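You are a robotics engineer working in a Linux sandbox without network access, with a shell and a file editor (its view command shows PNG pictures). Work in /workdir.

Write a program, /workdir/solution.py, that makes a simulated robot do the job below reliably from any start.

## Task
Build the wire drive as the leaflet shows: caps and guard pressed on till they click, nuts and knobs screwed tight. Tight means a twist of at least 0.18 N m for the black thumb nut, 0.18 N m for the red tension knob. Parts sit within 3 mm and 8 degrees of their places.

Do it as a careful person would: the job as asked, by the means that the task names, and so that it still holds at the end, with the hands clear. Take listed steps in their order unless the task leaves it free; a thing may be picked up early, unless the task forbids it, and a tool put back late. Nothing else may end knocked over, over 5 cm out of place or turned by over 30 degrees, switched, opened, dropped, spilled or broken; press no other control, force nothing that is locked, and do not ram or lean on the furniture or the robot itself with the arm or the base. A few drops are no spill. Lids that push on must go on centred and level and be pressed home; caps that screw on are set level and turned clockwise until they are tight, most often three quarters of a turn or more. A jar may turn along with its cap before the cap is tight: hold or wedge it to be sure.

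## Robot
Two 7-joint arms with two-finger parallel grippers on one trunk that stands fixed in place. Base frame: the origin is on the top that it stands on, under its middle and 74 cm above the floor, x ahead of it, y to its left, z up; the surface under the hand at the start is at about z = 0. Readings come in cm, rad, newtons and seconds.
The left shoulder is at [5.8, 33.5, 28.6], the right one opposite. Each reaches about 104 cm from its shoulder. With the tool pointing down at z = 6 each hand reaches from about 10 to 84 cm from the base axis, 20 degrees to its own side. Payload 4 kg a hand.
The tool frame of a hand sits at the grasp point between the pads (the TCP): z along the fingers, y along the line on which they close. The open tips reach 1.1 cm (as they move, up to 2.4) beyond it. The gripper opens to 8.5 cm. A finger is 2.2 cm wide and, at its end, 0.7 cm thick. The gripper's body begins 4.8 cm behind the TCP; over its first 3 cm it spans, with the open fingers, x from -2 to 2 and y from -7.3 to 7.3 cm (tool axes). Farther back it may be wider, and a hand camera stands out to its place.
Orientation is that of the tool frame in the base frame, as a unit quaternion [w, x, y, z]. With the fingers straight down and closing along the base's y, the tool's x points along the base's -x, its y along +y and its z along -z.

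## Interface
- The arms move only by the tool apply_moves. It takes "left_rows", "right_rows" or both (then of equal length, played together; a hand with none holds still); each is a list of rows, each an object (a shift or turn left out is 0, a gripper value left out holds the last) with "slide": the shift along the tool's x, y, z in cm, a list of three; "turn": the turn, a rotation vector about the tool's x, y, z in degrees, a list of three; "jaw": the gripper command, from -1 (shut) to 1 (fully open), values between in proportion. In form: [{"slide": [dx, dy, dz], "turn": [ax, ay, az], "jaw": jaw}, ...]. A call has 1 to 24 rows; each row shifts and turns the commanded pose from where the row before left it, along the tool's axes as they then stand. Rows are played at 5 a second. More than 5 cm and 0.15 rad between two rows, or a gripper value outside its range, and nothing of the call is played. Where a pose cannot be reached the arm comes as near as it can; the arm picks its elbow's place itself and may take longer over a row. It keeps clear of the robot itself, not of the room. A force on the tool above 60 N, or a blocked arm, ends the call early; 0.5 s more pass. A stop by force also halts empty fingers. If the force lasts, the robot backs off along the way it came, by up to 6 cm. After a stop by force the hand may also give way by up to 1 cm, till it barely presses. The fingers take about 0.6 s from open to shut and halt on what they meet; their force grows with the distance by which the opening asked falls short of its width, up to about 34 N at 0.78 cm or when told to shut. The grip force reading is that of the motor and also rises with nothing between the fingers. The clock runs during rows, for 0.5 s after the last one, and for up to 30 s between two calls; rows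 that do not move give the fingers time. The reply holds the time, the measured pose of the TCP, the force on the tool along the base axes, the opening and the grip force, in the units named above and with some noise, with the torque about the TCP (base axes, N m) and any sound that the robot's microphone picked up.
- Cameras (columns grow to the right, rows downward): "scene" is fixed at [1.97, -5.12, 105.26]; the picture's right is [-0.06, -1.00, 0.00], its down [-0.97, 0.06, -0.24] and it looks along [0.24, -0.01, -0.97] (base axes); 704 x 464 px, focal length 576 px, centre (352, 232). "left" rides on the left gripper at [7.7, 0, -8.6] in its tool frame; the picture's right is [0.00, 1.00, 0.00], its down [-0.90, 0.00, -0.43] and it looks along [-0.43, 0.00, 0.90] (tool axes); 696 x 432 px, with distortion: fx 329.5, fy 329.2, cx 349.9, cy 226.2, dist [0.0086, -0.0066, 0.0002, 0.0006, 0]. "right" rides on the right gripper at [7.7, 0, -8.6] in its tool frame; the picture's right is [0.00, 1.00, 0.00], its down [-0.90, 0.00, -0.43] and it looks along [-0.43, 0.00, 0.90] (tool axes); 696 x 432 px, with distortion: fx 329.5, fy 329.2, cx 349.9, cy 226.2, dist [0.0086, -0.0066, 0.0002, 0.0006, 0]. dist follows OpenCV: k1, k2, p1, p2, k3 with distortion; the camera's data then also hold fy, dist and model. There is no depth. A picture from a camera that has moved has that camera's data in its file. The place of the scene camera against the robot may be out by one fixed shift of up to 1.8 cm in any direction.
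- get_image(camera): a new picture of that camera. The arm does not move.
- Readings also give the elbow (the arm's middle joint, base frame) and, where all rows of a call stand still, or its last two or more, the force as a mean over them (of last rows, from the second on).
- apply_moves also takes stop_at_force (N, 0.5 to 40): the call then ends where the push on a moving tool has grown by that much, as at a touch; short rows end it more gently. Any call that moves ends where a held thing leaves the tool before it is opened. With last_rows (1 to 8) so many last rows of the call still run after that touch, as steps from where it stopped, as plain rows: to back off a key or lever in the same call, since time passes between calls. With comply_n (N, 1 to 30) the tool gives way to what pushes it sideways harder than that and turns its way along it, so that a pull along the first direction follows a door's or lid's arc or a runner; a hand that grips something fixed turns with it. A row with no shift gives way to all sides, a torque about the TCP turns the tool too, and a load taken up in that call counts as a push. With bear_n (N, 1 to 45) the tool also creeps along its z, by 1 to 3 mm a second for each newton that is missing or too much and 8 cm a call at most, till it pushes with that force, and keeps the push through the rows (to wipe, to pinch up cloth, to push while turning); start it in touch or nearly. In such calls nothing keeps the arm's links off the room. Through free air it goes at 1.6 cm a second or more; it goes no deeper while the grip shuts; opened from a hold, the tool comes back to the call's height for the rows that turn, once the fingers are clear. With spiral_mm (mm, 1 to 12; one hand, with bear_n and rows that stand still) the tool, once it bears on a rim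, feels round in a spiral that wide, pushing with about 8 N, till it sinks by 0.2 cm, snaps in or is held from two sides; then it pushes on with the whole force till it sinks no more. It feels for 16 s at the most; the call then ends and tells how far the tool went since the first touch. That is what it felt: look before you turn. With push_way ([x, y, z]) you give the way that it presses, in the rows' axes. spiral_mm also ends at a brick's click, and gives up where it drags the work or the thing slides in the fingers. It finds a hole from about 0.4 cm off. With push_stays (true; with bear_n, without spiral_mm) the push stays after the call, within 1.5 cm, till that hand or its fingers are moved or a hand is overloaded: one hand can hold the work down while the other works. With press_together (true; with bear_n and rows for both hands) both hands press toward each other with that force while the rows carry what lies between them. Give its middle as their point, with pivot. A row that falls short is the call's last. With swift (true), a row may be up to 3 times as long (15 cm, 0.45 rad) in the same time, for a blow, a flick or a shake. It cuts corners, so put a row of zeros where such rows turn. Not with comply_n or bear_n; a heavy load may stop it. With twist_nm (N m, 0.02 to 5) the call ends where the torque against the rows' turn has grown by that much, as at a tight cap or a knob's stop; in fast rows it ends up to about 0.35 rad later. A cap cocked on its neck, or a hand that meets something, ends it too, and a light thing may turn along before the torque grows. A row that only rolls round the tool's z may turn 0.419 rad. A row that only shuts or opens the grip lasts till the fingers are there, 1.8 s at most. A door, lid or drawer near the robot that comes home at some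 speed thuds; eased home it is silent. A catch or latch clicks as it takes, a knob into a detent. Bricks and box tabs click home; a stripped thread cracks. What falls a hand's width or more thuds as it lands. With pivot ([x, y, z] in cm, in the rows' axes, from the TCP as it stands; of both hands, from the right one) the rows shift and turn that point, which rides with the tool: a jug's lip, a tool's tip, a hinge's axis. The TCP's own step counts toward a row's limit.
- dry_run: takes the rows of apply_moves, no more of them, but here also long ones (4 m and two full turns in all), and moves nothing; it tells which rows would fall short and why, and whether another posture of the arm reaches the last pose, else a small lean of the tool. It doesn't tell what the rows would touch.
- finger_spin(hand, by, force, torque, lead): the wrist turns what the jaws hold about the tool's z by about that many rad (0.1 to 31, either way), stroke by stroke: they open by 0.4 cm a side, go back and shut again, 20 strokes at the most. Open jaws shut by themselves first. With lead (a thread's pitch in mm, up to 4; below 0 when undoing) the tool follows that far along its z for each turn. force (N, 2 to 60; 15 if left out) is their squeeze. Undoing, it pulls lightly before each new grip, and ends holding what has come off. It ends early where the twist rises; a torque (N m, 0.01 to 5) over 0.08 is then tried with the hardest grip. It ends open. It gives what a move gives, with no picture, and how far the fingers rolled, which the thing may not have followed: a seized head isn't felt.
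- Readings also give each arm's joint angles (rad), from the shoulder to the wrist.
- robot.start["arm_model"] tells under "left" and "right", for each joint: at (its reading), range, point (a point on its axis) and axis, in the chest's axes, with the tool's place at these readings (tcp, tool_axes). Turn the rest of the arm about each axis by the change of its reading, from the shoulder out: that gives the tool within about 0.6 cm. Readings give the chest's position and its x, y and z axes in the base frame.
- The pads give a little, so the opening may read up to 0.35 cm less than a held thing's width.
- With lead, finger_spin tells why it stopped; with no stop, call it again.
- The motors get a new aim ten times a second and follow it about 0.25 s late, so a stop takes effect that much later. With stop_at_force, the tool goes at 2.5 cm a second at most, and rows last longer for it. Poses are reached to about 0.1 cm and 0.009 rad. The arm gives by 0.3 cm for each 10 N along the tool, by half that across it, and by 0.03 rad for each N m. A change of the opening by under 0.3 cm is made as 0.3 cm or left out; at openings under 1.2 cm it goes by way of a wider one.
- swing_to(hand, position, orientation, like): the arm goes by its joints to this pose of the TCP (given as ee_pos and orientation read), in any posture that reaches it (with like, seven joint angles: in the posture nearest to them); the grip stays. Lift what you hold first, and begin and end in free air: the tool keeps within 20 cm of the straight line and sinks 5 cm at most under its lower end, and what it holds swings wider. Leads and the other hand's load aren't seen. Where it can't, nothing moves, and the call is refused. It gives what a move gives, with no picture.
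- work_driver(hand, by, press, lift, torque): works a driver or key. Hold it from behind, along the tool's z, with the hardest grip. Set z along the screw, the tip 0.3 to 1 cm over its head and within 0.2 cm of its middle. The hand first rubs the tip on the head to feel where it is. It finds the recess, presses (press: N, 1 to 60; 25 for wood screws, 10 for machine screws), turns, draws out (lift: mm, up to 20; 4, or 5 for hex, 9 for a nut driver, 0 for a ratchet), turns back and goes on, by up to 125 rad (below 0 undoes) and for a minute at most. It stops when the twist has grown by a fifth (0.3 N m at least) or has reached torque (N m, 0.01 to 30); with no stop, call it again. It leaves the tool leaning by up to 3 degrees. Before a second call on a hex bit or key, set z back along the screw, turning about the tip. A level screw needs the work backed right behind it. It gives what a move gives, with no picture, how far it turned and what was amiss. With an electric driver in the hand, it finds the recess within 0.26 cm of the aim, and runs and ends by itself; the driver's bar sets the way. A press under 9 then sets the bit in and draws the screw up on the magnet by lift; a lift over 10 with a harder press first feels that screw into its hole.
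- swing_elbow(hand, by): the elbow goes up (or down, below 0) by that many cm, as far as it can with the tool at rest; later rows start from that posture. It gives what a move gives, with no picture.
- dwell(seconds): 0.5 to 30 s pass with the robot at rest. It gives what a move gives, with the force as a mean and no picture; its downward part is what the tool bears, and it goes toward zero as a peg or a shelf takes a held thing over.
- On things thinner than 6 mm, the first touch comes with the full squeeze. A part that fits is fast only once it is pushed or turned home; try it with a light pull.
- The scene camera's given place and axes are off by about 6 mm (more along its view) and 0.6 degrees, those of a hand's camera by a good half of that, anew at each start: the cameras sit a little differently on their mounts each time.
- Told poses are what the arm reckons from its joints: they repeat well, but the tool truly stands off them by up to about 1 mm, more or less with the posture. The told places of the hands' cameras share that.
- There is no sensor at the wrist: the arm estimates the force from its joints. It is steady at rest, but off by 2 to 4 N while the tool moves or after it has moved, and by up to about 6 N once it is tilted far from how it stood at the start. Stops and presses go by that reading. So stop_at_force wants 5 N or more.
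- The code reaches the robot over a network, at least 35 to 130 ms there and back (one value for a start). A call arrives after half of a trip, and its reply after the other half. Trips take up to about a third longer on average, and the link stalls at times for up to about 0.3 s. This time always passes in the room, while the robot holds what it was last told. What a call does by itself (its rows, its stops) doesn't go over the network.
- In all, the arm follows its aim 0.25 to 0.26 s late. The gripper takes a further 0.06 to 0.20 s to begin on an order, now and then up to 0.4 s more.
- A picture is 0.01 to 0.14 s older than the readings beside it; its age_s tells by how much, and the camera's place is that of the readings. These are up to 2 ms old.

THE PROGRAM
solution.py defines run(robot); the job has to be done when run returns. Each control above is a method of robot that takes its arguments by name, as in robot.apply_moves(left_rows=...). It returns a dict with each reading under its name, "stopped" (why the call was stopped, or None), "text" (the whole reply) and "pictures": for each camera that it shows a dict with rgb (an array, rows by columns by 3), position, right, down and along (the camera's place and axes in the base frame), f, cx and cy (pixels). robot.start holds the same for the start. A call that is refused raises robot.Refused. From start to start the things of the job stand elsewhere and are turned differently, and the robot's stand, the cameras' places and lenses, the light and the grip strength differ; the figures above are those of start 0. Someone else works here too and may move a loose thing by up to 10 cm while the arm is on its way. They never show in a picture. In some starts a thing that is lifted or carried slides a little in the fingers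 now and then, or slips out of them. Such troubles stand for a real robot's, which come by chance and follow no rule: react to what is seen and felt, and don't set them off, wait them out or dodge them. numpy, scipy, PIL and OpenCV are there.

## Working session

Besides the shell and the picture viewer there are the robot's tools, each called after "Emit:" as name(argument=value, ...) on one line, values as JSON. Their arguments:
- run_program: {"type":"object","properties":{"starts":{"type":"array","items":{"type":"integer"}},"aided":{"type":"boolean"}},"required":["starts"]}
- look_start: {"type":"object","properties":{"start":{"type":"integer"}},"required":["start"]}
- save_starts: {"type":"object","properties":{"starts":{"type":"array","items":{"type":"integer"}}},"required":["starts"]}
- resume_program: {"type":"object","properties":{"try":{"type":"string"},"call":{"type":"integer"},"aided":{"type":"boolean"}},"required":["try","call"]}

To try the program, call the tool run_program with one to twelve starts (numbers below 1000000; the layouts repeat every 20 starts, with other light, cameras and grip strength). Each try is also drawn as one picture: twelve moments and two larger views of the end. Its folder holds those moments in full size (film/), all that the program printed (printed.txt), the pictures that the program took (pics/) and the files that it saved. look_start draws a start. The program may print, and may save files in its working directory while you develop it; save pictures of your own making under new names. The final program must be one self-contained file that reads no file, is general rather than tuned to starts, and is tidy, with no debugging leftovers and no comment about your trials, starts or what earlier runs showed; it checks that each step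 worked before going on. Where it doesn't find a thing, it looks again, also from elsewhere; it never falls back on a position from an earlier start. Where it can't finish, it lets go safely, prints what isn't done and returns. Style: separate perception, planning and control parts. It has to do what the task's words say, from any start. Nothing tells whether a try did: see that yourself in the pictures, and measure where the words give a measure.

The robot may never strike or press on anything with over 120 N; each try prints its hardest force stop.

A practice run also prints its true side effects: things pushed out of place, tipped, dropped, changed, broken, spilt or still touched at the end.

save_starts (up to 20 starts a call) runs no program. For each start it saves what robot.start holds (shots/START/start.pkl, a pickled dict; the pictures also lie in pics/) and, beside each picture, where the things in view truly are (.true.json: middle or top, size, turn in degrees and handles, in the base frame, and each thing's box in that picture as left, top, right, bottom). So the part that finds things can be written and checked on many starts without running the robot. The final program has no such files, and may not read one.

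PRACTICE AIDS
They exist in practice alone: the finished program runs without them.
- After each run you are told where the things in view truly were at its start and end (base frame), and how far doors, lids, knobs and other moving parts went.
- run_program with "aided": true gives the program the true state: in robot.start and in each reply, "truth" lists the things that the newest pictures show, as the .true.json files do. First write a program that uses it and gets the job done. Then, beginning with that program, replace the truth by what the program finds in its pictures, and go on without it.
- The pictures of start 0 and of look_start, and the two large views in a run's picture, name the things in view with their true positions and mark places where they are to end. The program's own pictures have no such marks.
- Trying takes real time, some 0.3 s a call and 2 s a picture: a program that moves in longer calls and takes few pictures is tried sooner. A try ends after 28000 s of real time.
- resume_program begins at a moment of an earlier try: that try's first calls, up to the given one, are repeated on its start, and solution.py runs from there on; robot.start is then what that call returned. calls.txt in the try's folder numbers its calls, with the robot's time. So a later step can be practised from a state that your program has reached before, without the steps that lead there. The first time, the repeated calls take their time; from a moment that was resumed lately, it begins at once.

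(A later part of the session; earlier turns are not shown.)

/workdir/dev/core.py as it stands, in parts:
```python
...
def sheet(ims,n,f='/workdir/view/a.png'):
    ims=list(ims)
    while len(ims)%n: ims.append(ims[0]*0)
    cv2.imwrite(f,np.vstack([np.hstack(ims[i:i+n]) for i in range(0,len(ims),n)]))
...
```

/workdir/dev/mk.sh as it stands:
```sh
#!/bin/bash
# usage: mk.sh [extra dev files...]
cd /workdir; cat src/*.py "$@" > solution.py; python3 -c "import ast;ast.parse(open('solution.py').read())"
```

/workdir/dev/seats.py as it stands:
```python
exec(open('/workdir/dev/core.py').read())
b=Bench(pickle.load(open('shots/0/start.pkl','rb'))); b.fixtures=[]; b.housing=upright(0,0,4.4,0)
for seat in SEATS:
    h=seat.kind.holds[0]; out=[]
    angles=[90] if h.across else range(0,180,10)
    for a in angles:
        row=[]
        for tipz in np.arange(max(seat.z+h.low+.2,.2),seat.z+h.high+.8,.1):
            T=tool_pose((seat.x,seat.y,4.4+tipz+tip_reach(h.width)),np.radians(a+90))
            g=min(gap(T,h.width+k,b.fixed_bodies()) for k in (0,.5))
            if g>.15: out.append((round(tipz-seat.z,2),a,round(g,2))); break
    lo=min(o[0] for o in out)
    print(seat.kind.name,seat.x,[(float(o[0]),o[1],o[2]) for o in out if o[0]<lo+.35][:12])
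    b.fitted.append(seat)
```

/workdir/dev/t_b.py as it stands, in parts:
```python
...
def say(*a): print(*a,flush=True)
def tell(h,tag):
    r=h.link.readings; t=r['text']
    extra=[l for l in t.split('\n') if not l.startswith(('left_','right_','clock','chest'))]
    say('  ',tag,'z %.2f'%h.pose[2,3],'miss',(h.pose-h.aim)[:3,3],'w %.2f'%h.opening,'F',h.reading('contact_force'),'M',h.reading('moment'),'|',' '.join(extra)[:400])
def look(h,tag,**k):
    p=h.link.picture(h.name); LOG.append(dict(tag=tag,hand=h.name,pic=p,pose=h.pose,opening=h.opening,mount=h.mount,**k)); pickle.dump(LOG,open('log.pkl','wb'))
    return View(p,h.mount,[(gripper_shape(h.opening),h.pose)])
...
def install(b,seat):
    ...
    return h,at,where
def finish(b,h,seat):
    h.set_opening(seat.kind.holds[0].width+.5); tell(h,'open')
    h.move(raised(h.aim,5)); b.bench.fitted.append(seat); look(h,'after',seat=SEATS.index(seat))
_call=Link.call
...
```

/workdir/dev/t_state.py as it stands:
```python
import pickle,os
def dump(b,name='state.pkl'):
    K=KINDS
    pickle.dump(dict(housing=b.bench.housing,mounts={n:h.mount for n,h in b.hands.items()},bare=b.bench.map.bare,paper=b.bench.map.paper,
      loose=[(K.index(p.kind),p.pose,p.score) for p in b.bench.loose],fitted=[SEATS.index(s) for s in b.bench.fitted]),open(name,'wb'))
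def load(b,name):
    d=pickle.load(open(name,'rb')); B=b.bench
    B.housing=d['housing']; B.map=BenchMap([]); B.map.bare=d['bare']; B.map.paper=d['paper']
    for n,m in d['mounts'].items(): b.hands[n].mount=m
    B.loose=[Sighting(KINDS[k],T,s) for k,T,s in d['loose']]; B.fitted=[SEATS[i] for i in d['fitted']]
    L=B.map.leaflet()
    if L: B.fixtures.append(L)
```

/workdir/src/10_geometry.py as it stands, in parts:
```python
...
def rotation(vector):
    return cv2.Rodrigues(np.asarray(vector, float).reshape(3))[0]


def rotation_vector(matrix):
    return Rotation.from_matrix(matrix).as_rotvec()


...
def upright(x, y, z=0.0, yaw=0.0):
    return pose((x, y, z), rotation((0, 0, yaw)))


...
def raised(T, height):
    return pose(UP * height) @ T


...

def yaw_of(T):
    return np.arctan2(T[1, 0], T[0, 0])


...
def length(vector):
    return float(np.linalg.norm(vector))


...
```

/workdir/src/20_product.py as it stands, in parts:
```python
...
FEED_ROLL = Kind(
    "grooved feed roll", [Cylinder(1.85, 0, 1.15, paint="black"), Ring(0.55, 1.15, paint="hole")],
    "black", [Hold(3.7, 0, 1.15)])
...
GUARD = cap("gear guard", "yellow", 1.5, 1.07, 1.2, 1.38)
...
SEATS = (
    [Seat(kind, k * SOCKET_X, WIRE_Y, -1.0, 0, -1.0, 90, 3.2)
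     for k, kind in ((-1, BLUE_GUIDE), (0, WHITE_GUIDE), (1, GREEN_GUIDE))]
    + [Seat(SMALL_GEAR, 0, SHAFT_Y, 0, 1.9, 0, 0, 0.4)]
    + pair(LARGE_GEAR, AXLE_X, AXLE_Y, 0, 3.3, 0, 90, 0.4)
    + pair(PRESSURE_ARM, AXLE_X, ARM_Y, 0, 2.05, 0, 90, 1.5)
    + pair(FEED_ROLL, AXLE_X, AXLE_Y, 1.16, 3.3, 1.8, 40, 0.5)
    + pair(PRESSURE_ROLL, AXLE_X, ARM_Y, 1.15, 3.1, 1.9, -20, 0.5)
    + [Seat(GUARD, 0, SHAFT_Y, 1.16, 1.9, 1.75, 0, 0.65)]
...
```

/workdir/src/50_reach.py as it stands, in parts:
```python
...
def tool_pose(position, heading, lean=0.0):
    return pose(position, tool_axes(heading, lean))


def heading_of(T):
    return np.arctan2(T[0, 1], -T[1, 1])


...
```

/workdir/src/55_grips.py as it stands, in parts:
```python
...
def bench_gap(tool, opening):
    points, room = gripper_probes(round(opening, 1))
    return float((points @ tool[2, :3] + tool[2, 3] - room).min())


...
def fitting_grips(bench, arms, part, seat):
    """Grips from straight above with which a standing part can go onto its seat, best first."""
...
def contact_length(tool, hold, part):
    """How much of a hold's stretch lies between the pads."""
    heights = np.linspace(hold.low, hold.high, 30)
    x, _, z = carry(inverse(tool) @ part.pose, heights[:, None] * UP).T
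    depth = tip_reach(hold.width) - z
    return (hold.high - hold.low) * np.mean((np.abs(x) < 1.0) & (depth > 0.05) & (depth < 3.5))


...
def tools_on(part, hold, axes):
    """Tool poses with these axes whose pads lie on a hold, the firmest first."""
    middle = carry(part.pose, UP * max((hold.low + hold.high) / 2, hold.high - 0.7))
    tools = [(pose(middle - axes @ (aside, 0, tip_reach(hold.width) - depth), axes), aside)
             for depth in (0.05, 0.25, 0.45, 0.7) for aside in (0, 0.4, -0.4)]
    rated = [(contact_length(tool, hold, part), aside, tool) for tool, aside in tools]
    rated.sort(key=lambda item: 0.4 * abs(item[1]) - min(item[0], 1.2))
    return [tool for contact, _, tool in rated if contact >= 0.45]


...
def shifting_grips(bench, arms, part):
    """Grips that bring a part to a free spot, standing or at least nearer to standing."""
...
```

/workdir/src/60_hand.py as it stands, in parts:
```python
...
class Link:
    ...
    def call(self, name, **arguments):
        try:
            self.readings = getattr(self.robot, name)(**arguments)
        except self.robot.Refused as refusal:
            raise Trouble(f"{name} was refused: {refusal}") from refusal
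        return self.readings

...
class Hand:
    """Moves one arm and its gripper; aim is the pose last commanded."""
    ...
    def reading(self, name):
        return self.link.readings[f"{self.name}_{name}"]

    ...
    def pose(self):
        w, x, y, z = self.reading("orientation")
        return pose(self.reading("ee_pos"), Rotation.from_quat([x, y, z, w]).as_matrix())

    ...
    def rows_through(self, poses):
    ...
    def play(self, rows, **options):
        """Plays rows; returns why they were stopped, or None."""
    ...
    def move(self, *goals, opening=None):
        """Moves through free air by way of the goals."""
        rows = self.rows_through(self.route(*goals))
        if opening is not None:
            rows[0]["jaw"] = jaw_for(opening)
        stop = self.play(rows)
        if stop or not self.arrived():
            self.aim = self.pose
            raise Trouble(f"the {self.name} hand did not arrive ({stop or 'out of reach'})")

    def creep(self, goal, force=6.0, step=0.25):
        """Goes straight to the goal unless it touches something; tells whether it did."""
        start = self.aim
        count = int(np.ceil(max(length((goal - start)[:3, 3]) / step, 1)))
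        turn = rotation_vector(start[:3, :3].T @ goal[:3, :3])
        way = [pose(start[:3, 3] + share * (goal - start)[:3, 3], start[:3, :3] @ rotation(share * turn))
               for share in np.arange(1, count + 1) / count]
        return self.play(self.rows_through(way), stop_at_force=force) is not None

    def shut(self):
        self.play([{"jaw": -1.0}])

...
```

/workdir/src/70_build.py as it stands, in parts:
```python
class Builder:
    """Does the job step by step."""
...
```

View /workdir/runs/008_start0/film.png

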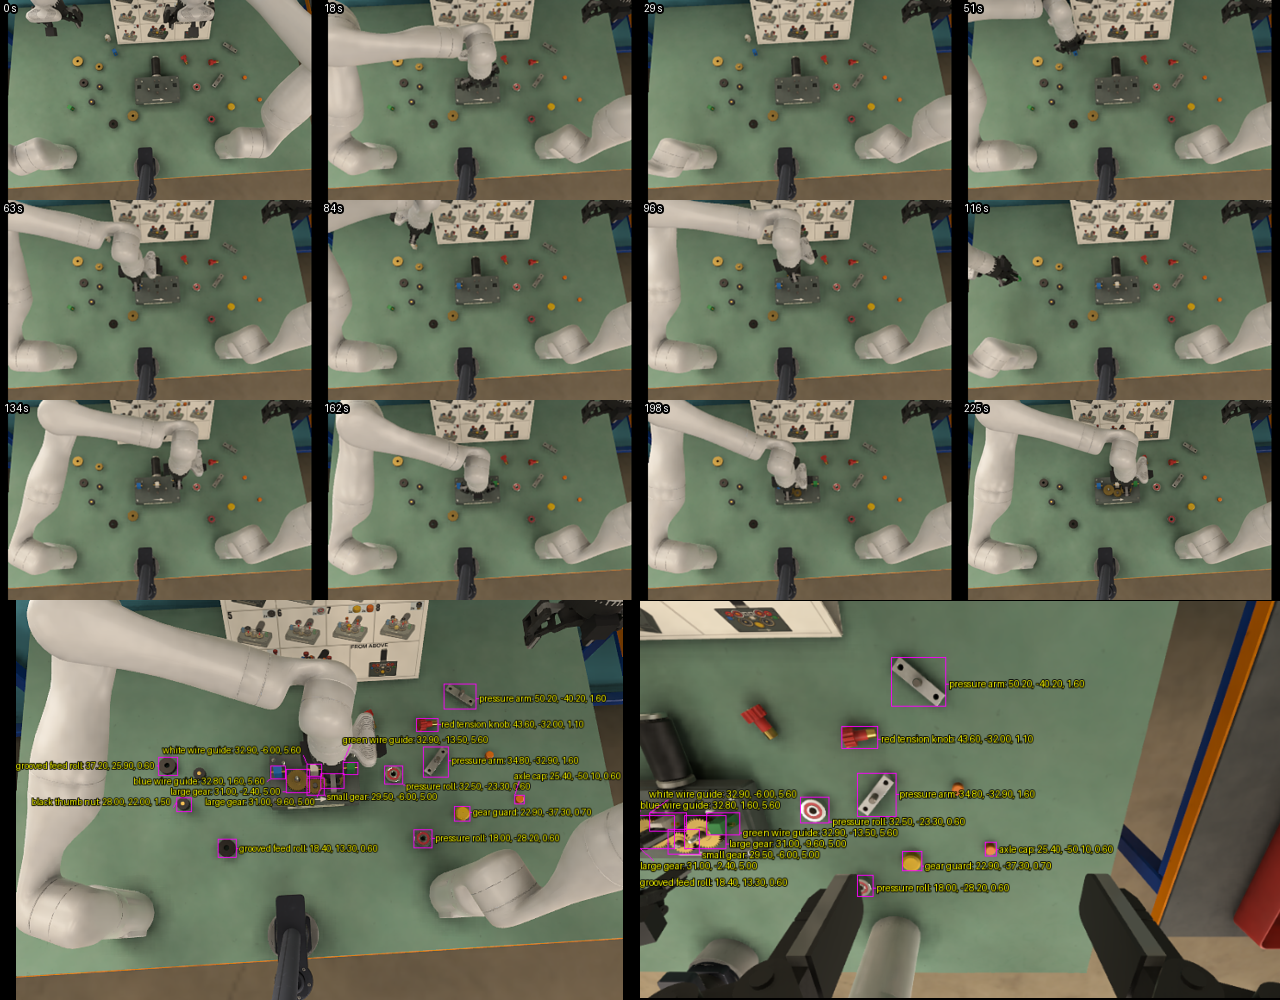

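```bash
cd /workdir && cat > dev/t_d.py <<'E'
def run(robot):
    np.set_printoptions(precision=2,suppress=True,linewidth=170)
    b=Builder(robot); load(b,'/workdir/runs/008_start0/state.pkl')
    h=b.hands['left']; rng=np.random.default_rng(1)
    base=tool_pose((33,8,14),-np.pi/2); h.move(raised(h.aim,5),base)
    res=[]
    for k in range(8):
        g=pose(rng.uniform(-.3,.3,3))@base; row=[]
        h.move(raised(g,3)); h.move(raised(g,.8))
        e=(h.pose-raised(g,.8))[:3,3]; row.append(e*10)
        h.move(pose(-e)@g); e=(h.pose-g)[:3,3]; row.append(e*10)
        h.play([{}]*3); e=(h.pose-g)[:3,3]; row.append(e*10)
        h.move(pose(-e)@h.aim); e=(h.pose-g)[:3,3]; row.append(e*10)
        h.creep(raised(h.aim,-1),6,.2); e=(h.pose-raised(g,-1))[:3,3]; row.append(e*10)
        say(*[np.round(r,1) for r in row],np.round(np.degrees(rotation_vector(h.pose[:3,:3]@g[:3,:3].T)),2))
    T=tool_pose((42,8,4),-np.pi/2); h.move(raised(T,10),T,opening=0); h.shut()
    h.move(raised(T,-1.4))
    for k in range(8):
        s=h.play(h.rows_through([raised(h.aim,-.1)])); say('%.2f %.2f'%(h.aim[2,3],h.pose[2,3]),h.reading('contact_force'),s)
    h.move(raised(h.aim,3)); say((h.pose-h.aim)[:3,3])
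    h.creep(raised(T,-1.95),6,.2); say('%.2f %.2f'%(h.aim[2,3],h.pose[2,3]),h.reading('contact_force')); say(h.link.readings['text'][-300:])
    h.move(raised(h.aim,3)); say((h.pose-h.aim)[:3,3])
E
dev/mk.sh dev/t_state.py dev/t_b.py dev/t_d.py; cat > dev/v12.py <<'E'
exec(open('/workdir/dev/core.py').read())
L=pickle.load(open(sys.argv[1]+'/log.pkl','rb'))
print([(i,e['tag']) for i,e in enumerate(L)])
sheet([cv2.resize(L[int(i)]['pic']['rgb'][40:340,170:530,::-1],None,fx=1.25,fy=1.25,interpolation=2) for i in sys.argv[2:]],3)
E
python3 dev/v12.py runs/008_start0 1 14 17 18 20 21
```

```text
[(0, 'look'), (1, 'hover'), (2, 'after'), (3, 'look'), (4, 'carry'), (5, 'look'), (6, 'hover'), (7, 'after'), (8, 'look'), (9, 'carry'), (10, 'look'), (11, 'hover'), (12, 'after'), (13, 'look'), (14, 'hover'), (15, 'after'), (16, 'look'), (17, 'hover'), (18, 'after'), (19, 'look'), (20, 'hover'), (21, 'after')]
```

Emit:
resume_program(try="008_start0", call=113)

```text
start 0: the program ran to its end; ended at 281 s after 63 calls; force stops 0; side effects: none; picture: runs/009_start0/film.png
truly, at the start (base frame, cm): small gear middle [44.3, 19.1, 0.6], turned -116.0 degrees; blue wire guide middle [50.3, 11.9, 2.0], turned -156.0 degrees; white wire guide middle [57.4, 14.9, 2.0], turned -29.0 degrees; green wire guide middle [26.0, 30.8, 2.0], turned 59.0 degrees; large gear middle [47.4, 28.6, 0.6], turned 13.0 degrees; grooved feed roll middle [18.4, 13.3, 0.6], turned 170.0 degrees; pressure arm middle [34.8, -32.9, 1.6], turned 140.0 degrees; pressure roll middle [18.0, -28.2, 0.6], turned 27.0 degrees; large gear middle [21.3, 4.9, 0.6], turned -155.0 degrees; grooved feed roll middle [37.2, 25.9, 0.6], turned -100.0 degrees; pressure arm middle [50.2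, -40.2, 1.6], turned -129.0 degrees; pressure roll middle [32.5, -23.3, 0.6], turned -129.0 degrees; gear guard middle [22.9, -37.3, 0.7], turned 101.0 degrees; black thumb nut middle [28.0, 22.0, 1.5], turned -6.0 degrees; axle cap middle [25.4, -50.1, 0.6], turned -65.0 degrees; red tension knob middle [43.6, -32.0, 1.1], turned -82.0 degrees
truly, at the end (base frame, cm): small gear middle [29.5, -6.0, 5.0], turned -102.0 degrees; blue wire guide middle [32.8, 1.5, 5.6], turned 90.0 degrees; white wire guide middle [32.9, -6.0, 5.6], turned -90.0 degrees; green wire guide middle [32.9, -13.5, 5.6], turned 89.0 degrees; large gear middle [31.0, -9.6, 5.0], turned -74.0 degrees; grooved feed roll middle [18.4, 13.3, 0.6], turned 170.0 degrees; pressure arm middle [34.8, -32.9, 1.6], turned 140.0 degrees; pressure roll middle [18.0, -28.2, 0.6], turned 27.0 degrees; large gear middle [31.0, -2.4, 5.0], turned 174.0 degrees; grooved feed roll middle [37.2, 25.9, 0.6], turned -100.0 degrees; pressure arm middle [50.2, -40.2, 1.6], turned -129.0 degrees; pressure roll middle [32.5, -23.3, 0.6], turned -129.0 degrees; gear guard middle [22.9, -37.3, 0.7], turned 101.0 degrees; black thumb nut middle [28.0, 22.0, 1.5], turned -6.0 degrees; axle cap middle [25.4, -50.1, 0.6], turned -65.0 degrees; red tension knob middle [43.6, -32.0, 1.1], turned -82.0 degrees
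[-1.7 -0.3  0.1] [ 0.5  0.1 -0.4] [ 0.6  0.3 -0.1] [ 0.5  0.3 -0.1] [ 0.4 -0.4 -0.1] [-0.08 -0.08  0.32]
[-0.9 -0.6  0.9] [ 0.   0.  -0.6] [ 0.1  0.3 -0.4] [ 0.1  0.3 -0.5] [-0.3  0.7 -0.6] [-0.16 -0.    0.32]
[-1.3  0.  -0.2] [ 0.1 -0.3  0.4] [ 0.2 -0.2  0.7] [ 0.5 -0.3 -0.4] [ 0.3  0.2 -0.3] [-0.08 -0.08  0.32]
[-0.9 -0.   0.2] [-0.2  0.3  0.2] [0.1 0.1 0.6] [ 0.   0.4 -0.6] [ 0.1 -0.3 -0.4] [-0.08 -0.08  0.32]
[-1.1 -0.2  0.4] [ 0.   0.4 -0.8] [ 0.5  0.3 -0.5] [ 0.5  0.3 -0.5] [-0.2 -0.2  0.3] [-0.08 -0.08  0.32]
[-0.4 -0.1 -0.4] [-0.1 -0.   0.6] [-0.1  0.1  0.7] [-0.2  0.3 -0.1] [-0.1  0.4 -0.4] [-0.16 -0.    0.32]
[-0.8  0.  -0. ] [ 0.4 -0.3  0.2] [ 0.6 -0.2  0.4] [-0.7 -0.2 -0.7] [-0.1 -0.3 -0.5] [-0.08 -0.08  0.32]
[-1.1  0.7 -0.2] [ 0.1 -0.6  0.5] [ 0.2 -0.4  0.7] [ 0.1 -0.4 -0.3] [ 0.6  0.1 -0.9] [-0.08 -0.08  0.32]
2.50 2.53 [0.8, 0.5, 0.3] None
2.40 2.41 [1.4, 0.1, 1.1] None
2.30 2.41 [1.0, 0.3, 3.5] None
2.20 2.41 [0.4, 0.9, 5.9] None
2.10 2.41 [0.0, 1.3, 8.2] None
2.00 2.40 [-0.5, 1.8, 10.5] None
1.90 2.40 [-1.0, 2.2, 12.6] None
1.80 2.40 [-1.3, 2.6, 14.9] None
[-0.03  0.07  0.03]
2.43 2.43 [0.4, -2.1, 0.4]
about the tool's z of: [3.142, -5.061]
chest position: [-0.01, 0.0, 28.57]
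chest axes: [[1.0, 0.0, 0.0], [0.0, 1.0, 0.0], [0.0, 0.0, 1.0]]
stopped in row 14 (left hand): the force on the tool changed by as much as was asked; the commanded pose now lies on the row's line, as far along as the tool got
[-0.02 -0.01  0.02]
```

View /workdir/view/a.png

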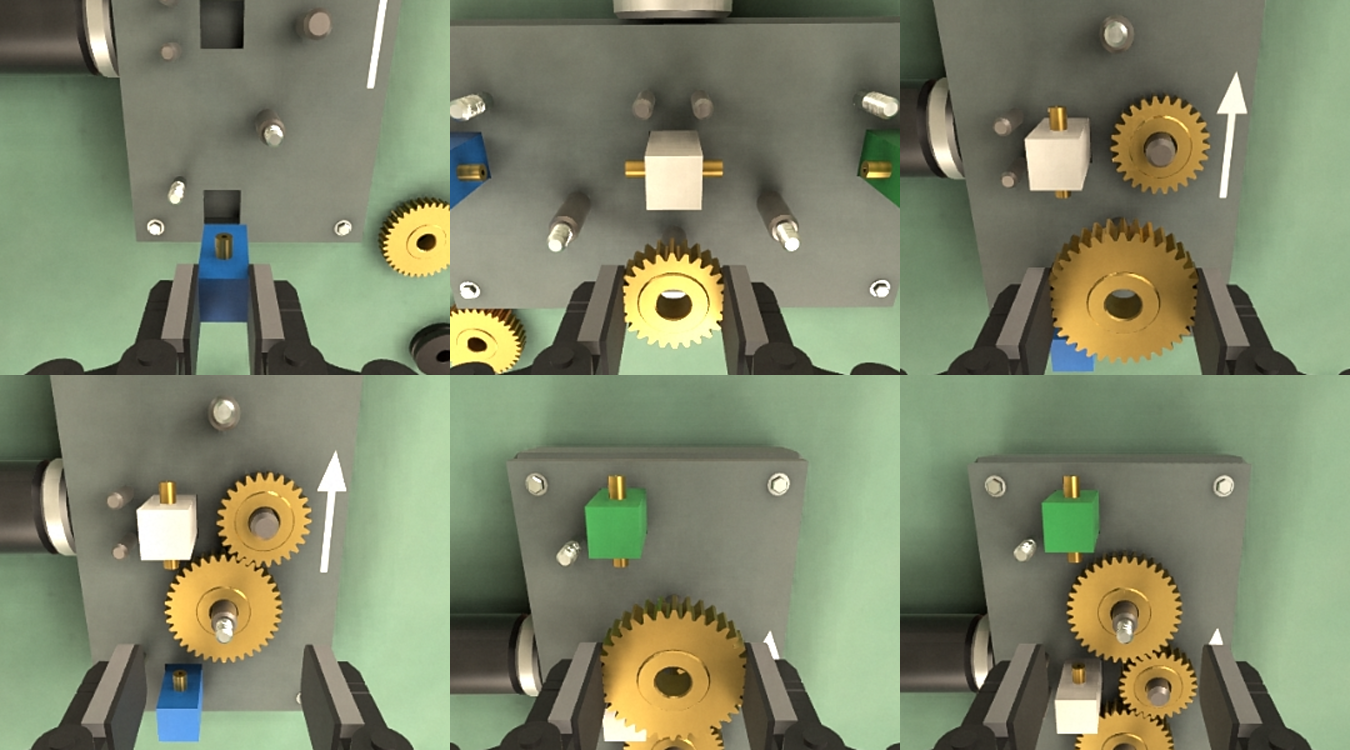

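```bash
cd /workdir && python3 - <<'E'
s=open('src/20_product.py').read()
s=s.replace("WIRE_Y, -1.0, 0, -1.0, 90, 3.2)","WIRE_Y, -0.8, 0, -0.8, 90, 3.0)")
open('src/20_product.py','w').write(s)
s=open('src/10_geometry.py').read()
s=s.replace('''def yaw_of(T):''','''def between(start, goal, share):
    turn = rotation_vector(start[:3, :3].T @ goal[:3, :3])
    return pose(start[:3, 3] + share * (goal - start)[:3, 3], start[:3, :3] @ rotation(share * turn))


def yaw_of(T):''')
open('src/10_geometry.py','w').write(s)
s=open('src/60_hand.py').read()
s=s.replace('''({stop or 'out of reach'})")
''','''({stop or 'out of reach'})")
        self.aim = between(self.aim, self.pose, 0.5)
''')
a=s.index("        start = self.aim\n"); b=s.index("        return self.play(self.rows_through(way)")
s=s[:a]+'''        count = int(np.ceil(max(length((goal - self.aim)[:3, 3]) / step, 1)))
        way = [between(self.aim, goal, (k + 1) / count) for k in range(count)]
'''+s[b:]
open('src/60_hand.py','w').write(s)
s=open('dev/t_b.py').read()
s=s.replace("('left_','right_','clock','chest')","('left_','right_','clock','chest','left joints','right joints')").replace("' '.join(extra)[:400]","' '.join(extra).replace('the force on the tool changed by as much as was asked','FORCE').split('; the commanded pose')[0][:400]")
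s=s.replace("def finish(b,h,seat):\n","def finish(b,h,seat):\n    h.aim=h.pose\n")
open('dev/t_b.py','w').write(s)
E
python3 dev/seats.py | sed -n '1,3p;9,13p' | cut -c1-260
cat > dev/t_c.py <<'E'
def run(robot):
    np.set_printoptions(precision=2,suppress=True,linewidth=170)
    b=Builder(robot); load(b,'/workdir/runs/008_start0/state.pkl')
    for seat in SEATS[6:12]:
        h,at,where=install(b,seat)
        if where()[2]>seat.release+.35:
            r=b.link.call('apply_moves',**{h.name+'_rows':[{}]*3},bear_n=6,spiral_mm=3); h.aim=h.pose; tell(h,'spiral'); say('  ',where())
            h.creep(at(seat.release-.1),6,.2); say('  ',where())
        finish(b,h,seat); dump(b)
E
dev/mk.sh dev/t_state.py dev/t_b.py dev/t_c.py
```

```text
blue wire guide -7.5 [(3.0, 90, 0.17)]
white wire guide 0.0 [(2.9, 90, 0.17)]
green wire guide 7.5 [(3.0, 90, 0.17)]
grooved feed roll -3.6 [(1.3, 50, 0.18), (1.2, 60, 0.19), (1.1, 70, 0.18), (1.1, 90, 0.16), (1.1, 110, 0.18), (1.1, 120, 0.16), (1.1, 130, 0.19), (1.3, 140, 0.23), (1.3, 150, 0.16), (1.3, 160, 0.21), (1.3, 170, 0.16)]
grooved feed roll 3.6 [(1.3, 10, 0.16), (1.3, 20, 0.21), (1.3, 30, 0.16), (1.3, 40, 0.23), (1.1, 50, 0.19), (1.1, 60, 0.16), (1.1, 70, 0.18), (1.1, 90, 0.16), (1.1, 110, 0.18), (1.2, 120, 0.19), (1.3, 130, 0.18)]
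pressure roll -3.6 [(1.3, 10, 0.16), (1.3, 20, 0.21), (1.3, 30, 0.16), (1.4, 40, 0.24), (1.4, 50, 0.24), (1.4, 60, 0.24), (1.4, 70, 0.24), (1.4, 80, 0.22), (1.4, 90, 0.23), (1.4, 100, 0.22), (1.4, 110, 0.24), (1.4, 120, 0.24)]
pressure roll 3.6 [(1.4, 50, 0.18), (1.4, 60, 0.24), (1.4, 70, 0.24), (1.4, 80, 0.22), (1.4, 90, 0.23), (1.4, 100, 0.22), (1.4, 110, 0.24), (1.4, 120, 0.24), (1.4, 130, 0.24), (1.4, 140, 0.24), (1.3, 150, 0.16), (1.3, 160, 0.21)]
gear guard 0 [(1.3, 0, 0.15), (1.3, 10, 0.15), (1.3, 20, 0.15), (1.3, 30, 0.15), (1.3, 40, 0.15), (1.3, 140, 0.15), (1.3, 150, 0.15), (1.3, 160, 0.15), (1.3, 170, 0.15)]
```

Emit:
resume_program(try="008_start0", call=113)

```text
start 0: the program crashed; ended at 318 s after 52 calls; force stops 0; side effects: none; picture: runs/010_start0/film.png
truly, at the start (base frame, cm): small gear middle [44.3, 19.1, 0.6], turned -116.0 degrees; blue wire guide middle [50.3, 11.9, 2.0], turned -156.0 degrees; white wire guide middle [57.4, 14.9, 2.0], turned -29.0 degrees; green wire guide middle [26.0, 30.8, 2.0], turned 59.0 degrees; large gear middle [47.4, 28.6, 0.6], turned 13.0 degrees; grooved feed roll middle [18.4, 13.3, 0.6], turned 170.0 degrees; pressure arm middle [34.8, -32.9, 1.6], turned 140.0 degrees; pressure roll middle [18.0, -28.2, 0.6], turned 27.0 degrees; large gear middle [21.3, 4.9, 0.6], turned -155.0 degrees; grooved feed roll middle [37.2, 25.9, 0.6], turned -100.0 degrees; pressure arm middle [50.2, -40.2, 1.6], turned -129.0 degrees; pressure roll middle [32.5, -23.3, 0.6], turned -129.0 degrees; gear guard middle [22.9, -37.3, 0.7], turned 101.0 degrees; black thumb nut middle [28.0, 22.0, 1.5], turned -6.0 degrees; axle cap middle [25.4, -50.1, 0.6], turned -65.0 degrees; red tension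 knob middle [43.6, -32.0, 1.1], turned -82.0 degrees
truly, at the end (base frame, cm): small gear middle [29.5, -6.0, 5.0], turned -102.0 degrees; blue wire guide middle [32.8, 1.5, 5.6], turned 90.0 degrees; white wire guide middle [32.9, -6.0, 5.6], turned -90.0 degrees; green wire guide middle [32.9, -13.5, 5.6], turned 89.0 degrees; large gear middle [31.0, -9.6, 5.0], turned -74.0 degrees; grooved feed roll middle [22.3, 7.2, 0.6], turned -14.0 degrees; pressure arm middle [34.8, -9.5, 6.0], turned -90.0 degrees; pressure roll middle [18.0, -28.2, 0.6], turned 27.0 degrees; large gear middle [31.0, -2.4, 5.0], turned 174.0 degrees; grooved feed roll middle [31.0, -2.4, 6.2], turned -130.0 degrees; pressure arm middle [34.8, -2.4, 6.0], turned -90.0 degrees; pressure roll middle [32.5, -23.3, 0.6], turned -129.0 degrees; gear guard middle [22.9, -37.3, 0.7], turned 101.0 degrees; black thumb nut middle [28.0, 22.0, 1.5], turned -6.0 degrees; axle cap middle [25.4, -50.1, 0.6], turned -65.0 degrees; red tension knob middle [43.6, -32.0, 1.1], turned -82.0 degrees
en z 8.04 miss [ 0.    0.02 -0.1 ] w 1.48 F [2.0, -1.6, 0.1] M [0.25, 0.22, 0.23] | 
grooved feed roll -3.6 left direct [37.23 25.81  0.57] call 25
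  seen [-0.03  0.05 -0.  ] 0.0 agree 0.95 open 5.300000000000001
   down z 2.77 miss [ 0.03 -0.06 -0.03] w 5.32 F [1.6, 0.0, 2.5] M [0.0, 0.19, 0.19] | 
   shut z 2.76 miss [ 0.03 -0.06 -0.04] w 3.68 F [0.6, -0.4, 2.1] M [0.08, 0.03, 0.16] | 
  held [-0.05 -0.01  2.78] change [-0.01 -0.01  0.02] [-0.6   1.41  0.  ] agree 0.85
  housing [-0.02 -0.01  0.01] -0.07 agree 0.97
  above [-0.1   0.02  3.57]
   lower z 8.97 miss [ 0.03 -0.01 -0.02] w 3.68 F [2.1, -0.5, -0.1] M [0.28, 0.15, 0.23] | 
  touch False [0.   0.03 1.78] call 34
   open z 8.98 miss [0.   0.   0.01] w 4.20 F [2.1, -0.7, 0.8] M [0.28, 0.14, 0.23] | 
grooved feed roll 3.6 left shift [18.33 13.29  0.57] call 37
  seen [ 0.03 -0.   -0.  ] 0.0 agree 0.99 open 5.300000000000001
   down z 2.83 miss [-0.1  -0.03 -0.02] w 5.32 F [-0.3, -2.6, 1.5] M [0.36, -0.03, 0.22] | 
   shut z 2.83 miss [-0.06 -0.05 -0.02] w 3.68 F [-0.3, -2.8, 1.3] M [0.37, -0.06, 0.23] | 
  held [-0.47 -0.04  2.86] change [-0.02 -0.04  0.06] [-0.06 -0.13 -0.  ] agree 0.91
   set down z 2.86 miss [0. 0. 0.] w 3.68 F [1.1, 0.1, 0.9] M [0.09, -0.07, 0.23] | stopped in row 12 (left hand): FORCE
   [29.98  9.   -0.03]
grooved feed roll 3.6 left direct [30.    9.    0.57] call 47
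  seen [-0.    0.01 -0.  ] 0.0 agree 0.90 open 5.300000000000001
   down z 2.77 miss [-0.06 -0.01 -0.03] w 5.19 F [0.7, -1.7, 0.2] M [0.37, 0.08, 0.18] | 
   shut z 2.77 miss [-0.04  0.01 -0.03] w 3.68 F [1.3, -0.4, -0.9] M [0.12, 0.04, 0.07] | 
Traceback (most recent call last):
  File "solution.py", line 1502, in run
    h,at,where=install(b,seat)
               ~~~~~~~^^^^^^^^
  File "solution.py", line 1482, in install
    at,where=hover(b,h,seat,g,held)
             ~~~~~^^^^^^^^^^^^^^^^^
  File "solution.py", line 1460, in hover
    h.move(overhead(h.aim),overhead(hov),hov)
    ~~~~~~^^^^^^^^^^^^^^^^^^^^^^^^^^^^^^^^^^^
  File "solution.py", line 1323, in move
    raise Trouble(f"the {self.name} hand did not arrive ({stop or 'out of reach'})")
<run_path>.Trouble: the left hand did not arrive (stopped in row 5 (left hand): the held thing left the tool; the commanded pose is now the measured one)
```

```bash
cd /workdir && head -20 runs/010_start0/printed.txt | cut -c1-180; tail -5 runs/010_start0/calls.txt;  python3 dev/v12.py runs/010_start0 1 2 4 5 7 8
```

```text
pressure arm -3.6 right direct [ 50.1  -40.23   1.52] call 0
  seen [-0.  0. -0.] 0.6 agree 0.98 open 2.6
   down z 3.89 miss [ 0.01 -0.03 -0.06] w 2.65 F [1.9, -0.5, -0.3] M [0.03, 0.07, -0.01] | 
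   shut z 3.91 miss [ 0.01 -0.03 -0.04] w 0.99 F [1.9, -0.8, -0.2] M [0.07, 0.05, 0.0] | 
  held [-0.01 -0.02  3.9 ] change [-0.03 -0.02 -0.01] [-0.07 -2.15  0.12] agree 0.97
  housing [ 0.02  0.01 -0.03] 0.03 agree 0.91
  above [0.06 0.02 2.31]
   lower z 8.28 miss [0. 0. 0.] w 0.99 F [1.7, -1.4, -1.6] M [0.17, 0.11, 0.08] | stopped in row 14 (right hand): FORCE
  touch True [0.05 0.04 0.01] call 9
   open z 8.28 miss [0. 0. 0.] w 1.48 F [1.9, -1.1, -2.2] M [0.17, 0.13, 0.07] | 
pressure arm 3.6 right direct [ 34.75 -32.91   1.52] call 12
  seen [ 0.03 -0.02 -0.  ] 0.6 agree 0.97 open 2.6
   down z 3.75 miss [-0.03  0.1  -0.2 ] w 2.56 F [1.2, -0.5, -2.0] M [0.11, 0.2, 0.03] | 
   shut z 3.77 miss [-0.02  0.11 -0.18] w 0.99 F [0.8, -0.3, -1.9] M [0.1, 0.1, 0.05] | 
  held [ 0.12 -0.08  3.75] change [ 0.02 -0.08 -0.02] [ 0.16 -0.3   0.01] agree 0.97
  housing [-0.01 -0.02 -0.02] 0.04 agree 0.92
  above [-0.02  0.05  2.28]
   lower z 8.87 miss [0. 0. 0.] w 0.99 F [2.1, -0.3, -1.3] M [0.14, 0.23, 0.17] | stopped in row 11 (right hand): FORCE
  touch True [-0.08  0.05  0.73] call 20
   spiral z 8.14 miss [0. 0. 0.] w 0.99 F [2.1, -1.5, 0.4] M [0.14, 0.31, 0.2] | the right tool went since the first touch: [-0.03, -0.1, -0.61] stopped in row 3 (right hand): it s
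161 311.6 s apply_moves
162 311.7 s get_image
163 315.0 s apply_moves
164 316.7 s apply_moves
165 318.3 s apply_moves
[(0, 'look'), (1, 'hover'), (2, 'after'), (3, 'look'), (4, 'hover'), (5, 'after'), (6, 'look'), (7, 'hover'), (8, 'after'), (9, 'look'), (10, 'carry'), (11, 'look')]
```

View /workdir/view/a.png

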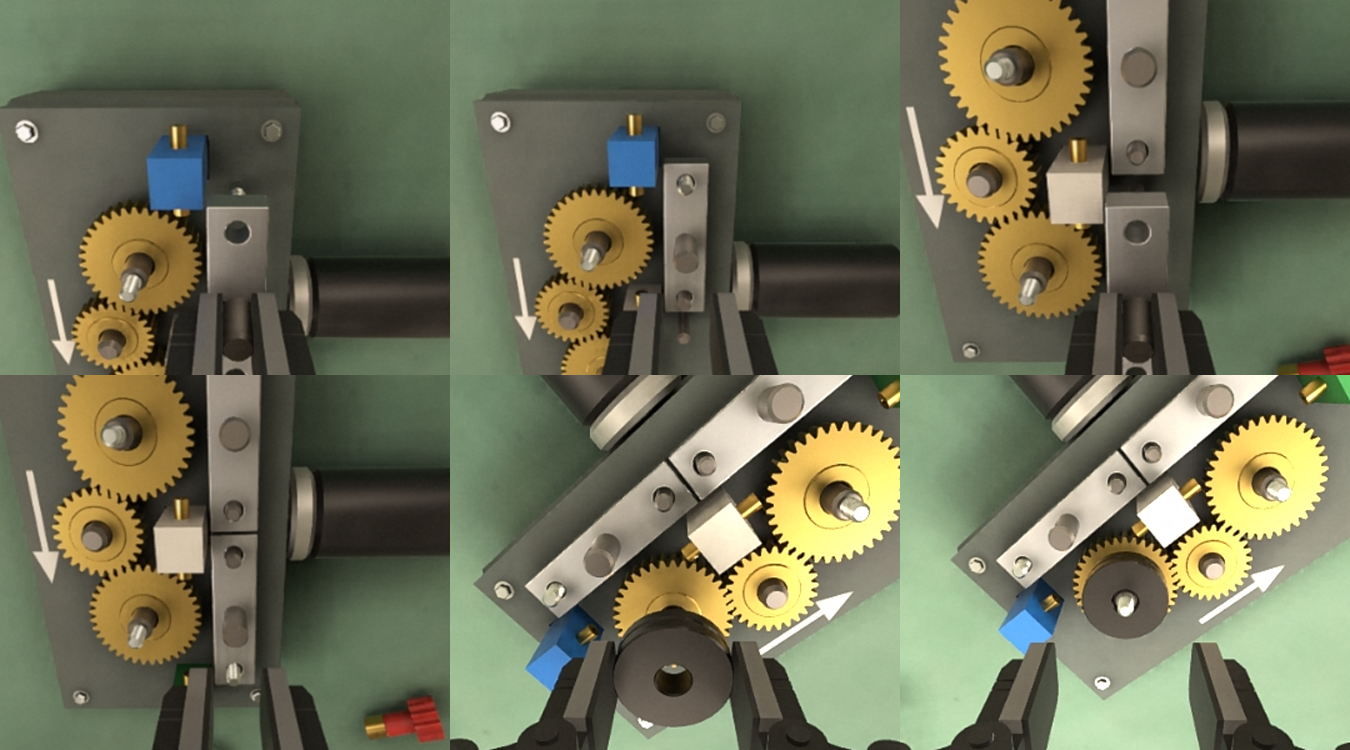

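```bash
cd /workdir && cat > dev/t_d.py <<'E'
def run(robot):
    np.set_printoptions(precision=2,suppress=True,linewidth=170)
    b=Builder(robot); load(b,'/workdir/runs/010_start0/state.pkl')
    h=b.hands['left']; say(h.reading('finger_force'))
    for k in range(8):
        s=h.play(h.rows_through([raised(h.aim,1),raised(h.aim,2)])); say('%.1f'%h.pose[2,3],h.opening,h.reading('finger_force'),s)
        if s or k in (1,5): look(h,'x')
        if s: return
    T=h.aim
    for k in range(5):
        s=h.play(h.rows_through([pose((0,2,0))@h.aim,pose((0,4,0))@h.aim])); say(h.pose[:3,3],h.opening,h.reading('finger_force'),s)
        if s: break
    look(h,'x')
E
dev/mk.sh dev/t_state.py dev/t_b.py dev/t_d.py
```

```text
(no output)
```

Emit:
resume_program(try="010_start0", call=164)

```text
start 0: the program ran to its end; ended at 320 s after 6 calls; force stops 0; side effects: none; picture: runs/011_start0/film.png
truly, at the start (base frame, cm): small gear middle [44.3, 19.1, 0.6], turned -116.0 degrees; blue wire guide middle [50.3, 11.9, 2.0], turned -156.0 degrees; white wire guide middle [57.4, 14.9, 2.0], turned -29.0 degrees; green wire guide middle [26.0, 30.8, 2.0], turned 59.0 degrees; large gear middle [47.4, 28.6, 0.6], turned 13.0 degrees; grooved feed roll middle [18.4, 13.3, 0.6], turned 170.0 degrees; pressure arm middle [34.8, -32.9, 1.6], turned 140.0 degrees; pressure roll middle [18.0, -28.2, 0.6], turned 27.0 degrees; large gear middle [21.3, 4.9, 0.6], turned -155.0 degrees; grooved feed roll middle [37.2, 25.9, 0.6], turned -100.0 degrees; pressure arm middle [50.2, -40.2, 1.6], turned -129.0 degrees; pressure roll middle [32.5, -23.3, 0.6], turned -129.0 degrees; gear guard middle [22.9, -37.3, 0.7], turned 101.0 degrees; black thumb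 nut middle [28.0, 22.0, 1.5], turned -6.0 degrees; axle cap middle [25.4, -50.1, 0.6], turned -65.0 degrees; red tension knob middle [43.6, -32.0, 1.1], turned -82.0 degrees
truly, at the end (base frame, cm): small gear middle [29.5, -6.0, 5.0], turned -102.0 degrees; blue wire guide middle [32.8, 1.5, 5.6], turned 90.0 degrees; white wire guide middle [32.9, -6.0, 5.6], turned -90.0 degrees; green wire guide middle [32.9, -13.5, 5.6], turned 89.0 degrees; large gear middle [31.0, -9.6, 5.0], turned -74.0 degrees; grooved feed roll middle [28.2, 8.8, 0.6], turned -12.0 degrees; pressure arm middle [34.8, -9.5, 6.0], turned -90.0 degrees; pressure roll middle [18.0, -28.2, 0.6], turned 27.0 degrees; large gear middle [31.0, -2.4, 5.0], turned 174.0 degrees; grooved feed roll middle [31.0, -2.4, 6.2], turned -130.0 degrees; pressure arm middle [34.8, -2.4, 6.0], turned -90.0 degrees; pressure roll middle [32.5, -23.3, 0.6], turned -129.0 degrees; gear guard middle [22.9, -37.3, 0.7], turned 101.0 degrees; black thumb nut middle [28.0, 22.0, 1.5], turned -6.0 degrees; axle cap middle [25.4, -50.1, 0.6], turned -65.0 degrees; red tension knob middle [43.6, -32.0, 1.1], turned -82.0 degrees
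33.3
4.8 3.68 33.3 None
6.8 3.68 32.8 None
8.9 2.76 0.4 None
8.8 0.0 23.8 stopped in row 1 (left hand): the held thing left the tool; the commanded pose is now the measured one
```

```bash
cd /workdir
sed -i 's/1.16, 3.3, 1.8, 40, 0.5)/1.16, 3.3, 1.9, 40, 0.55)/; s/1.15, 3.1, 1.9, -20, 0.5)/1.15, 3.1, 1.95, 20, 0.55)/' src/20_product.py
cat > dev/t_c.py <<'E'
def run(robot):
    np.set_printoptions(precision=2,suppress=True,linewidth=170)
    b=Builder(robot); load(b,'/workdir/runs/010_start0/state.pkl')
    for p in b.bench.loose:
        if p.kind is FEED_ROLL: p.pose=upright(22.3,7.2)
    for seat in SEATS[9:13]:
        h,at,where=install(b,seat)
        if seat.kind is GUARD: break
        if where()[2]>seat.release+.35:
            r=b.link.call('apply_moves',**{h.name+'_rows':[{}]*3},bear_n=6,spiral_mm=3); h.aim=h.pose; tell(h,'spiral'); say('  ',where())
            h.creep(at(seat.release-.1),6,.2); say('  ',where())
        finish(b,h,seat); dump(b)
    look(h,'guard'); finish(b,h,seat); dump(b)
E
dev/mk.sh dev/t_state.py dev/t_b.py dev/t_c.py
```

```text
(no output)
```

Emit:
resume_program(try="010_start0", call=165)

```text
start 0: the program crashed; ended at 381 s after 25 calls; force stops 0; side effects: none; picture: runs/012_start0/film.png
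truly, at the start (base frame, cm): small gear middle [44.3, 19.1, 0.6], turned -116.0 degrees; blue wire guide middle [50.3, 11.9, 2.0], turned -156.0 degrees; white wire guide middle [57.4, 14.9, 2.0], turned -29.0 degrees; green wire guide middle [26.0, 30.8, 2.0], turned 59.0 degrees; large gear middle [47.4, 28.6, 0.6], turned 13.0 degrees; grooved feed roll middle [18.4, 13.3, 0.6], turned 170.0 degrees; pressure arm middle [34.8, -32.9, 1.6], turned 140.0 degrees; pressure roll middle [18.0, -28.2, 0.6], turned 27.0 degrees; large gear middle [21.3, 4.9, 0.6], turned -155.0 degrees; grooved feed roll middle [37.2, 25.9, 0.6], turned -100.0 degrees; pressure arm middle [50.2, -40.2, 1.6], turned -129.0 degrees; pressure roll middle [32.5, -23.3, 0.6], turned -129.0 degrees; gear guard middle [22.9, -37.3, 0.7], turned 101.0 degrees; black thumb nut middle [28.0, 22.0, 1.5], turned -6.0 degrees; axle cap middle [25.4, -50.1, 0.6], turned -65.0 degrees; red tension knob middle [43.6, -32.0, 1.1], turned -82.0 degrees
truly, at the end (base frame, cm): small gear middle [29.5, -6.0, 5.0], turned -102.0 degrees; blue wire guide middle [32.8, 1.5, 5.6], turned 90.0 degrees; white wire guide middle [32.9, -6.0, 5.6], turned -90.0 degrees; green wire guide middle [32.9, -13.5, 5.6], turned 89.0 degrees; large gear middle [31.0, -9.6, 5.0], turned -74.0 degrees; grooved feed roll middle [31.0, -9.6, 6.2], turned -89.0 degrees; pressure arm middle [34.8, -9.5, 6.0], turned -90.0 degrees; pressure roll middle [18.0, -28.2, 0.6], turned 27.0 degrees; large gear middle [31.0, -2.4, 5.0], turned 174.0 degrees; grooved feed roll middle [31.0, -2.4, 6.2], turned -130.0 degrees; pressure arm middle [34.8, -2.3, 6.0], turned -90.0 degrees; pressure roll middle [34.8, -2.3, 6.2],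 turned 178.0 degrees; gear guard middle [22.9, -37.3, 0.7], turned 101.0 degrees; black thumb nut middle [28.0, 22.0, 1.5], turned -6.0 degrees; red tension knob middle [43.6, -32.0, 1.1], turned -82.0 degrees; black thumb nut middle [34.4, 18.5, 1.5], turned -113.0 degrees
grooved feed roll 3.6 left direct [22.3   7.2   0.57] call 0
  seen [-0.13  0.15  0.  ] 0.0 agree 0.01 open 5.300000000000001
   down z 2.80 miss [ 0.06 -0.01 -0.05] w 5.28 F [1.3, -0.1, 0.0] M [0.04, 0.12, 0.34] | 
   shut z 2.79 miss [ 0.05  0.01 -0.06] w 0.00 F [1.3, -0.1, 0.1] M [0.05, 0.11, 0.35] | 
  held [ 0.02 -0.06  2.78] change [ 0.03 -0.06 -0.01] [-0.05  0.57 -0.  ] agree 0.37
  housing [-0.04 -0.04  0.03] -0.05 agree 0.94
  above [0.06 0.01 3.61]
   lower z 10.09 miss [0. 0. 0.] w 0.00 F [0.0, -0.7, 1.2] M [0.18, -0.11, 0.35] | stopped in row 7 (left hand): FORCE
  touch True [0.05 0.02 2.88] call 8
   spiral z 10.09 miss [0. 0. 0.] w 0.00 F [0.1, 2.1, 6.1] M [0.27, -0.16, 0.3] | the left tool went since the first touch: [0.08, -0.08, 0.0]
   [0.11 0.09 2.88]
   [0.18 0.01 2.87]
   open z 10.07 miss [-0.04 -0.05 -0.01] w 4.16 F [1.5, -0.2, -1.2] M [0.19, 0.01, 0.21] | 
pressure roll -3.6 right direct [ 32.42 -23.3    0.56] call 13
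  seen [-0.05  0.01 -0.  ] 0.0 agree 0.97 open 5.300000000000001
   down z 2.85 miss [ 0.08 -0.04  0.  ] w 5.24 F [2.3, -0.7, -1.3] M [0.05, 0.24, 0.04] | 
   shut z 2.84 miss [ 0.1  -0.03 -0.01] w 3.68 F [2.3, -0.6, -1.8] M [0.06, 0.19, 0.07] | 
  held [-0.    0.03  2.82] change [ 0.07  0.03 -0.02] [-0.14 -0.54 -0.  ] agree 0.93
  housing [0.05 0.03 0.01] 0.09 agree 0.98
  above [0.09 0.09 3.32]
   lower z 9.18 miss [ 0.02  0.02 -0.  ] w 3.64 F [2.1, -0.8, 0.8] M [0.1, 0.1, -0.04] | 
  touch False [-0.03  0.02  1.95] call 22
   open z 9.19 miss [0.02 0.01 0.01] w 4.16 F [2.0, -0.8, 1.4] M [0.11, 0.09, -0.05] | 
Traceback (most recent call last):
  File "solution.py", line 1504, in run
    h,at,where=install(b,seat)
               ~~~~~~~^^^^^^^^
  File "solution.py", line 1472, in install
    part,g,direct=choose(b,seat)
    ^^^^^^^^^^^^^
TypeError: cannot unpack non-iterable NoneType object
```

```bash
cd /workdir && sed -i 's/for depth in (0.05, 0.25, 0.45, 0.7) for aside in (0, 0.4, -0.4)\]/for depth in (-0.1, 0.05, 0.25, 0.45, 0.7) for aside in (0, 0.35, -0.35, 0.65, -0.65)]/' src/55_grips.py && cat > dev/p1.py <<'E'
exec(open('/workdir/dev/core.py').read()); exec(open('/workdir/dev/t_state.py').read())
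import time,types
st=pickle.load(open('shots/0/start.pkl','rb'))
b=Builder(types.SimpleNamespace(start=st)); load(b,'runs/012_start0/state.pkl')
def lean_of(T): return np.degrees(np.arctan2(T[2,0],-T[2,2]))
for p in b.bench.loose:
    t=time.time(); seat=next(s for s in SEATS if s.kind is p.kind)
    g=next(fitting_grips(b.bench,b.arms,p,seat),None); d=g is not None
    g=g or next(shifting_grips(b.bench,b.arms,p),None)
    print(p.kind.name,p.middle,d,'%.1fs'%(time.time()-t),g and (g.arm.name,round(np.degrees(heading_of(g.tool))),round(lean_of(g.tool)),round(lean_of(g.place)),g.opening,g.target[:3,3],round(contact_length(g.tool,p.kind.holds[0],p),2),round(bench_gap(g.tool,g.width),2)))
E
python3 dev/p1.py
```

```text
gear guard [ 22.884 -37.275   0.69 ] False 0.1s ('right', 0, -20, -20, 4.6, array([ 39., -39.,   0.]), np.float64(0.54), 0.33)
axle cap [ 25.243 -50.085   0.6  ] False 0.1s ('right', 60, 5, 5, 3.3, array([ 42., -51.,   0.]), np.float64(0.52), 0.37)
pressure roll [ 17.926 -28.216   0.56 ] False 0.1s ('right', 0, -30, -30, 5.300000000000001, array([ 39., -39.,   0.]), np.float64(0.57), 0.31)
axle cap [ 35.564 -44.976   0.6  ] True 0.1s ('right', -15, 0, 0, 3.3, array([34.721, -2.412,  6.7  ]), np.float64(0.69), 0.3)
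red tension knob [ 45.097 -19.301   1.096] False 0.2s ('right', 23, -15, 64, 3.5, array([ 48., -24.,   0.]), np.float64(1.39), 0.64)
black thumb nut [28.003 21.853  1.5  ] False 0.1s ('left', 90, 5, 5, 4.1, array([42., 24.,  0.]), np.float64(1.33), 1.51)
black thumb nut [34.425 18.46   1.5  ] True 0.1s ('left', -30, 0, 0, 4.1, array([30.966, -2.408,  6.71 ]), np.float64(1.14), 1.8)
red tension knob [ 43.526 -32.021   1.096] False 0.1s ('right', -83, 45, -34, 4.1, array([ 48., -33.,   0.]), np.float64(1.16), 0.27)
```

```bash
cd /workdir && tail -1 runs/012_start0/calls.txt; sed -i 's/runs\/010_start0/runs\/012_start0/; s/SEATS\[9:13\]/SEATS[11:13]/' dev/t_c.py && dev/mk.sh dev/t_state.py dev/t_b.py dev/t_c.py
```

```text
190 381.2 s get_image
```

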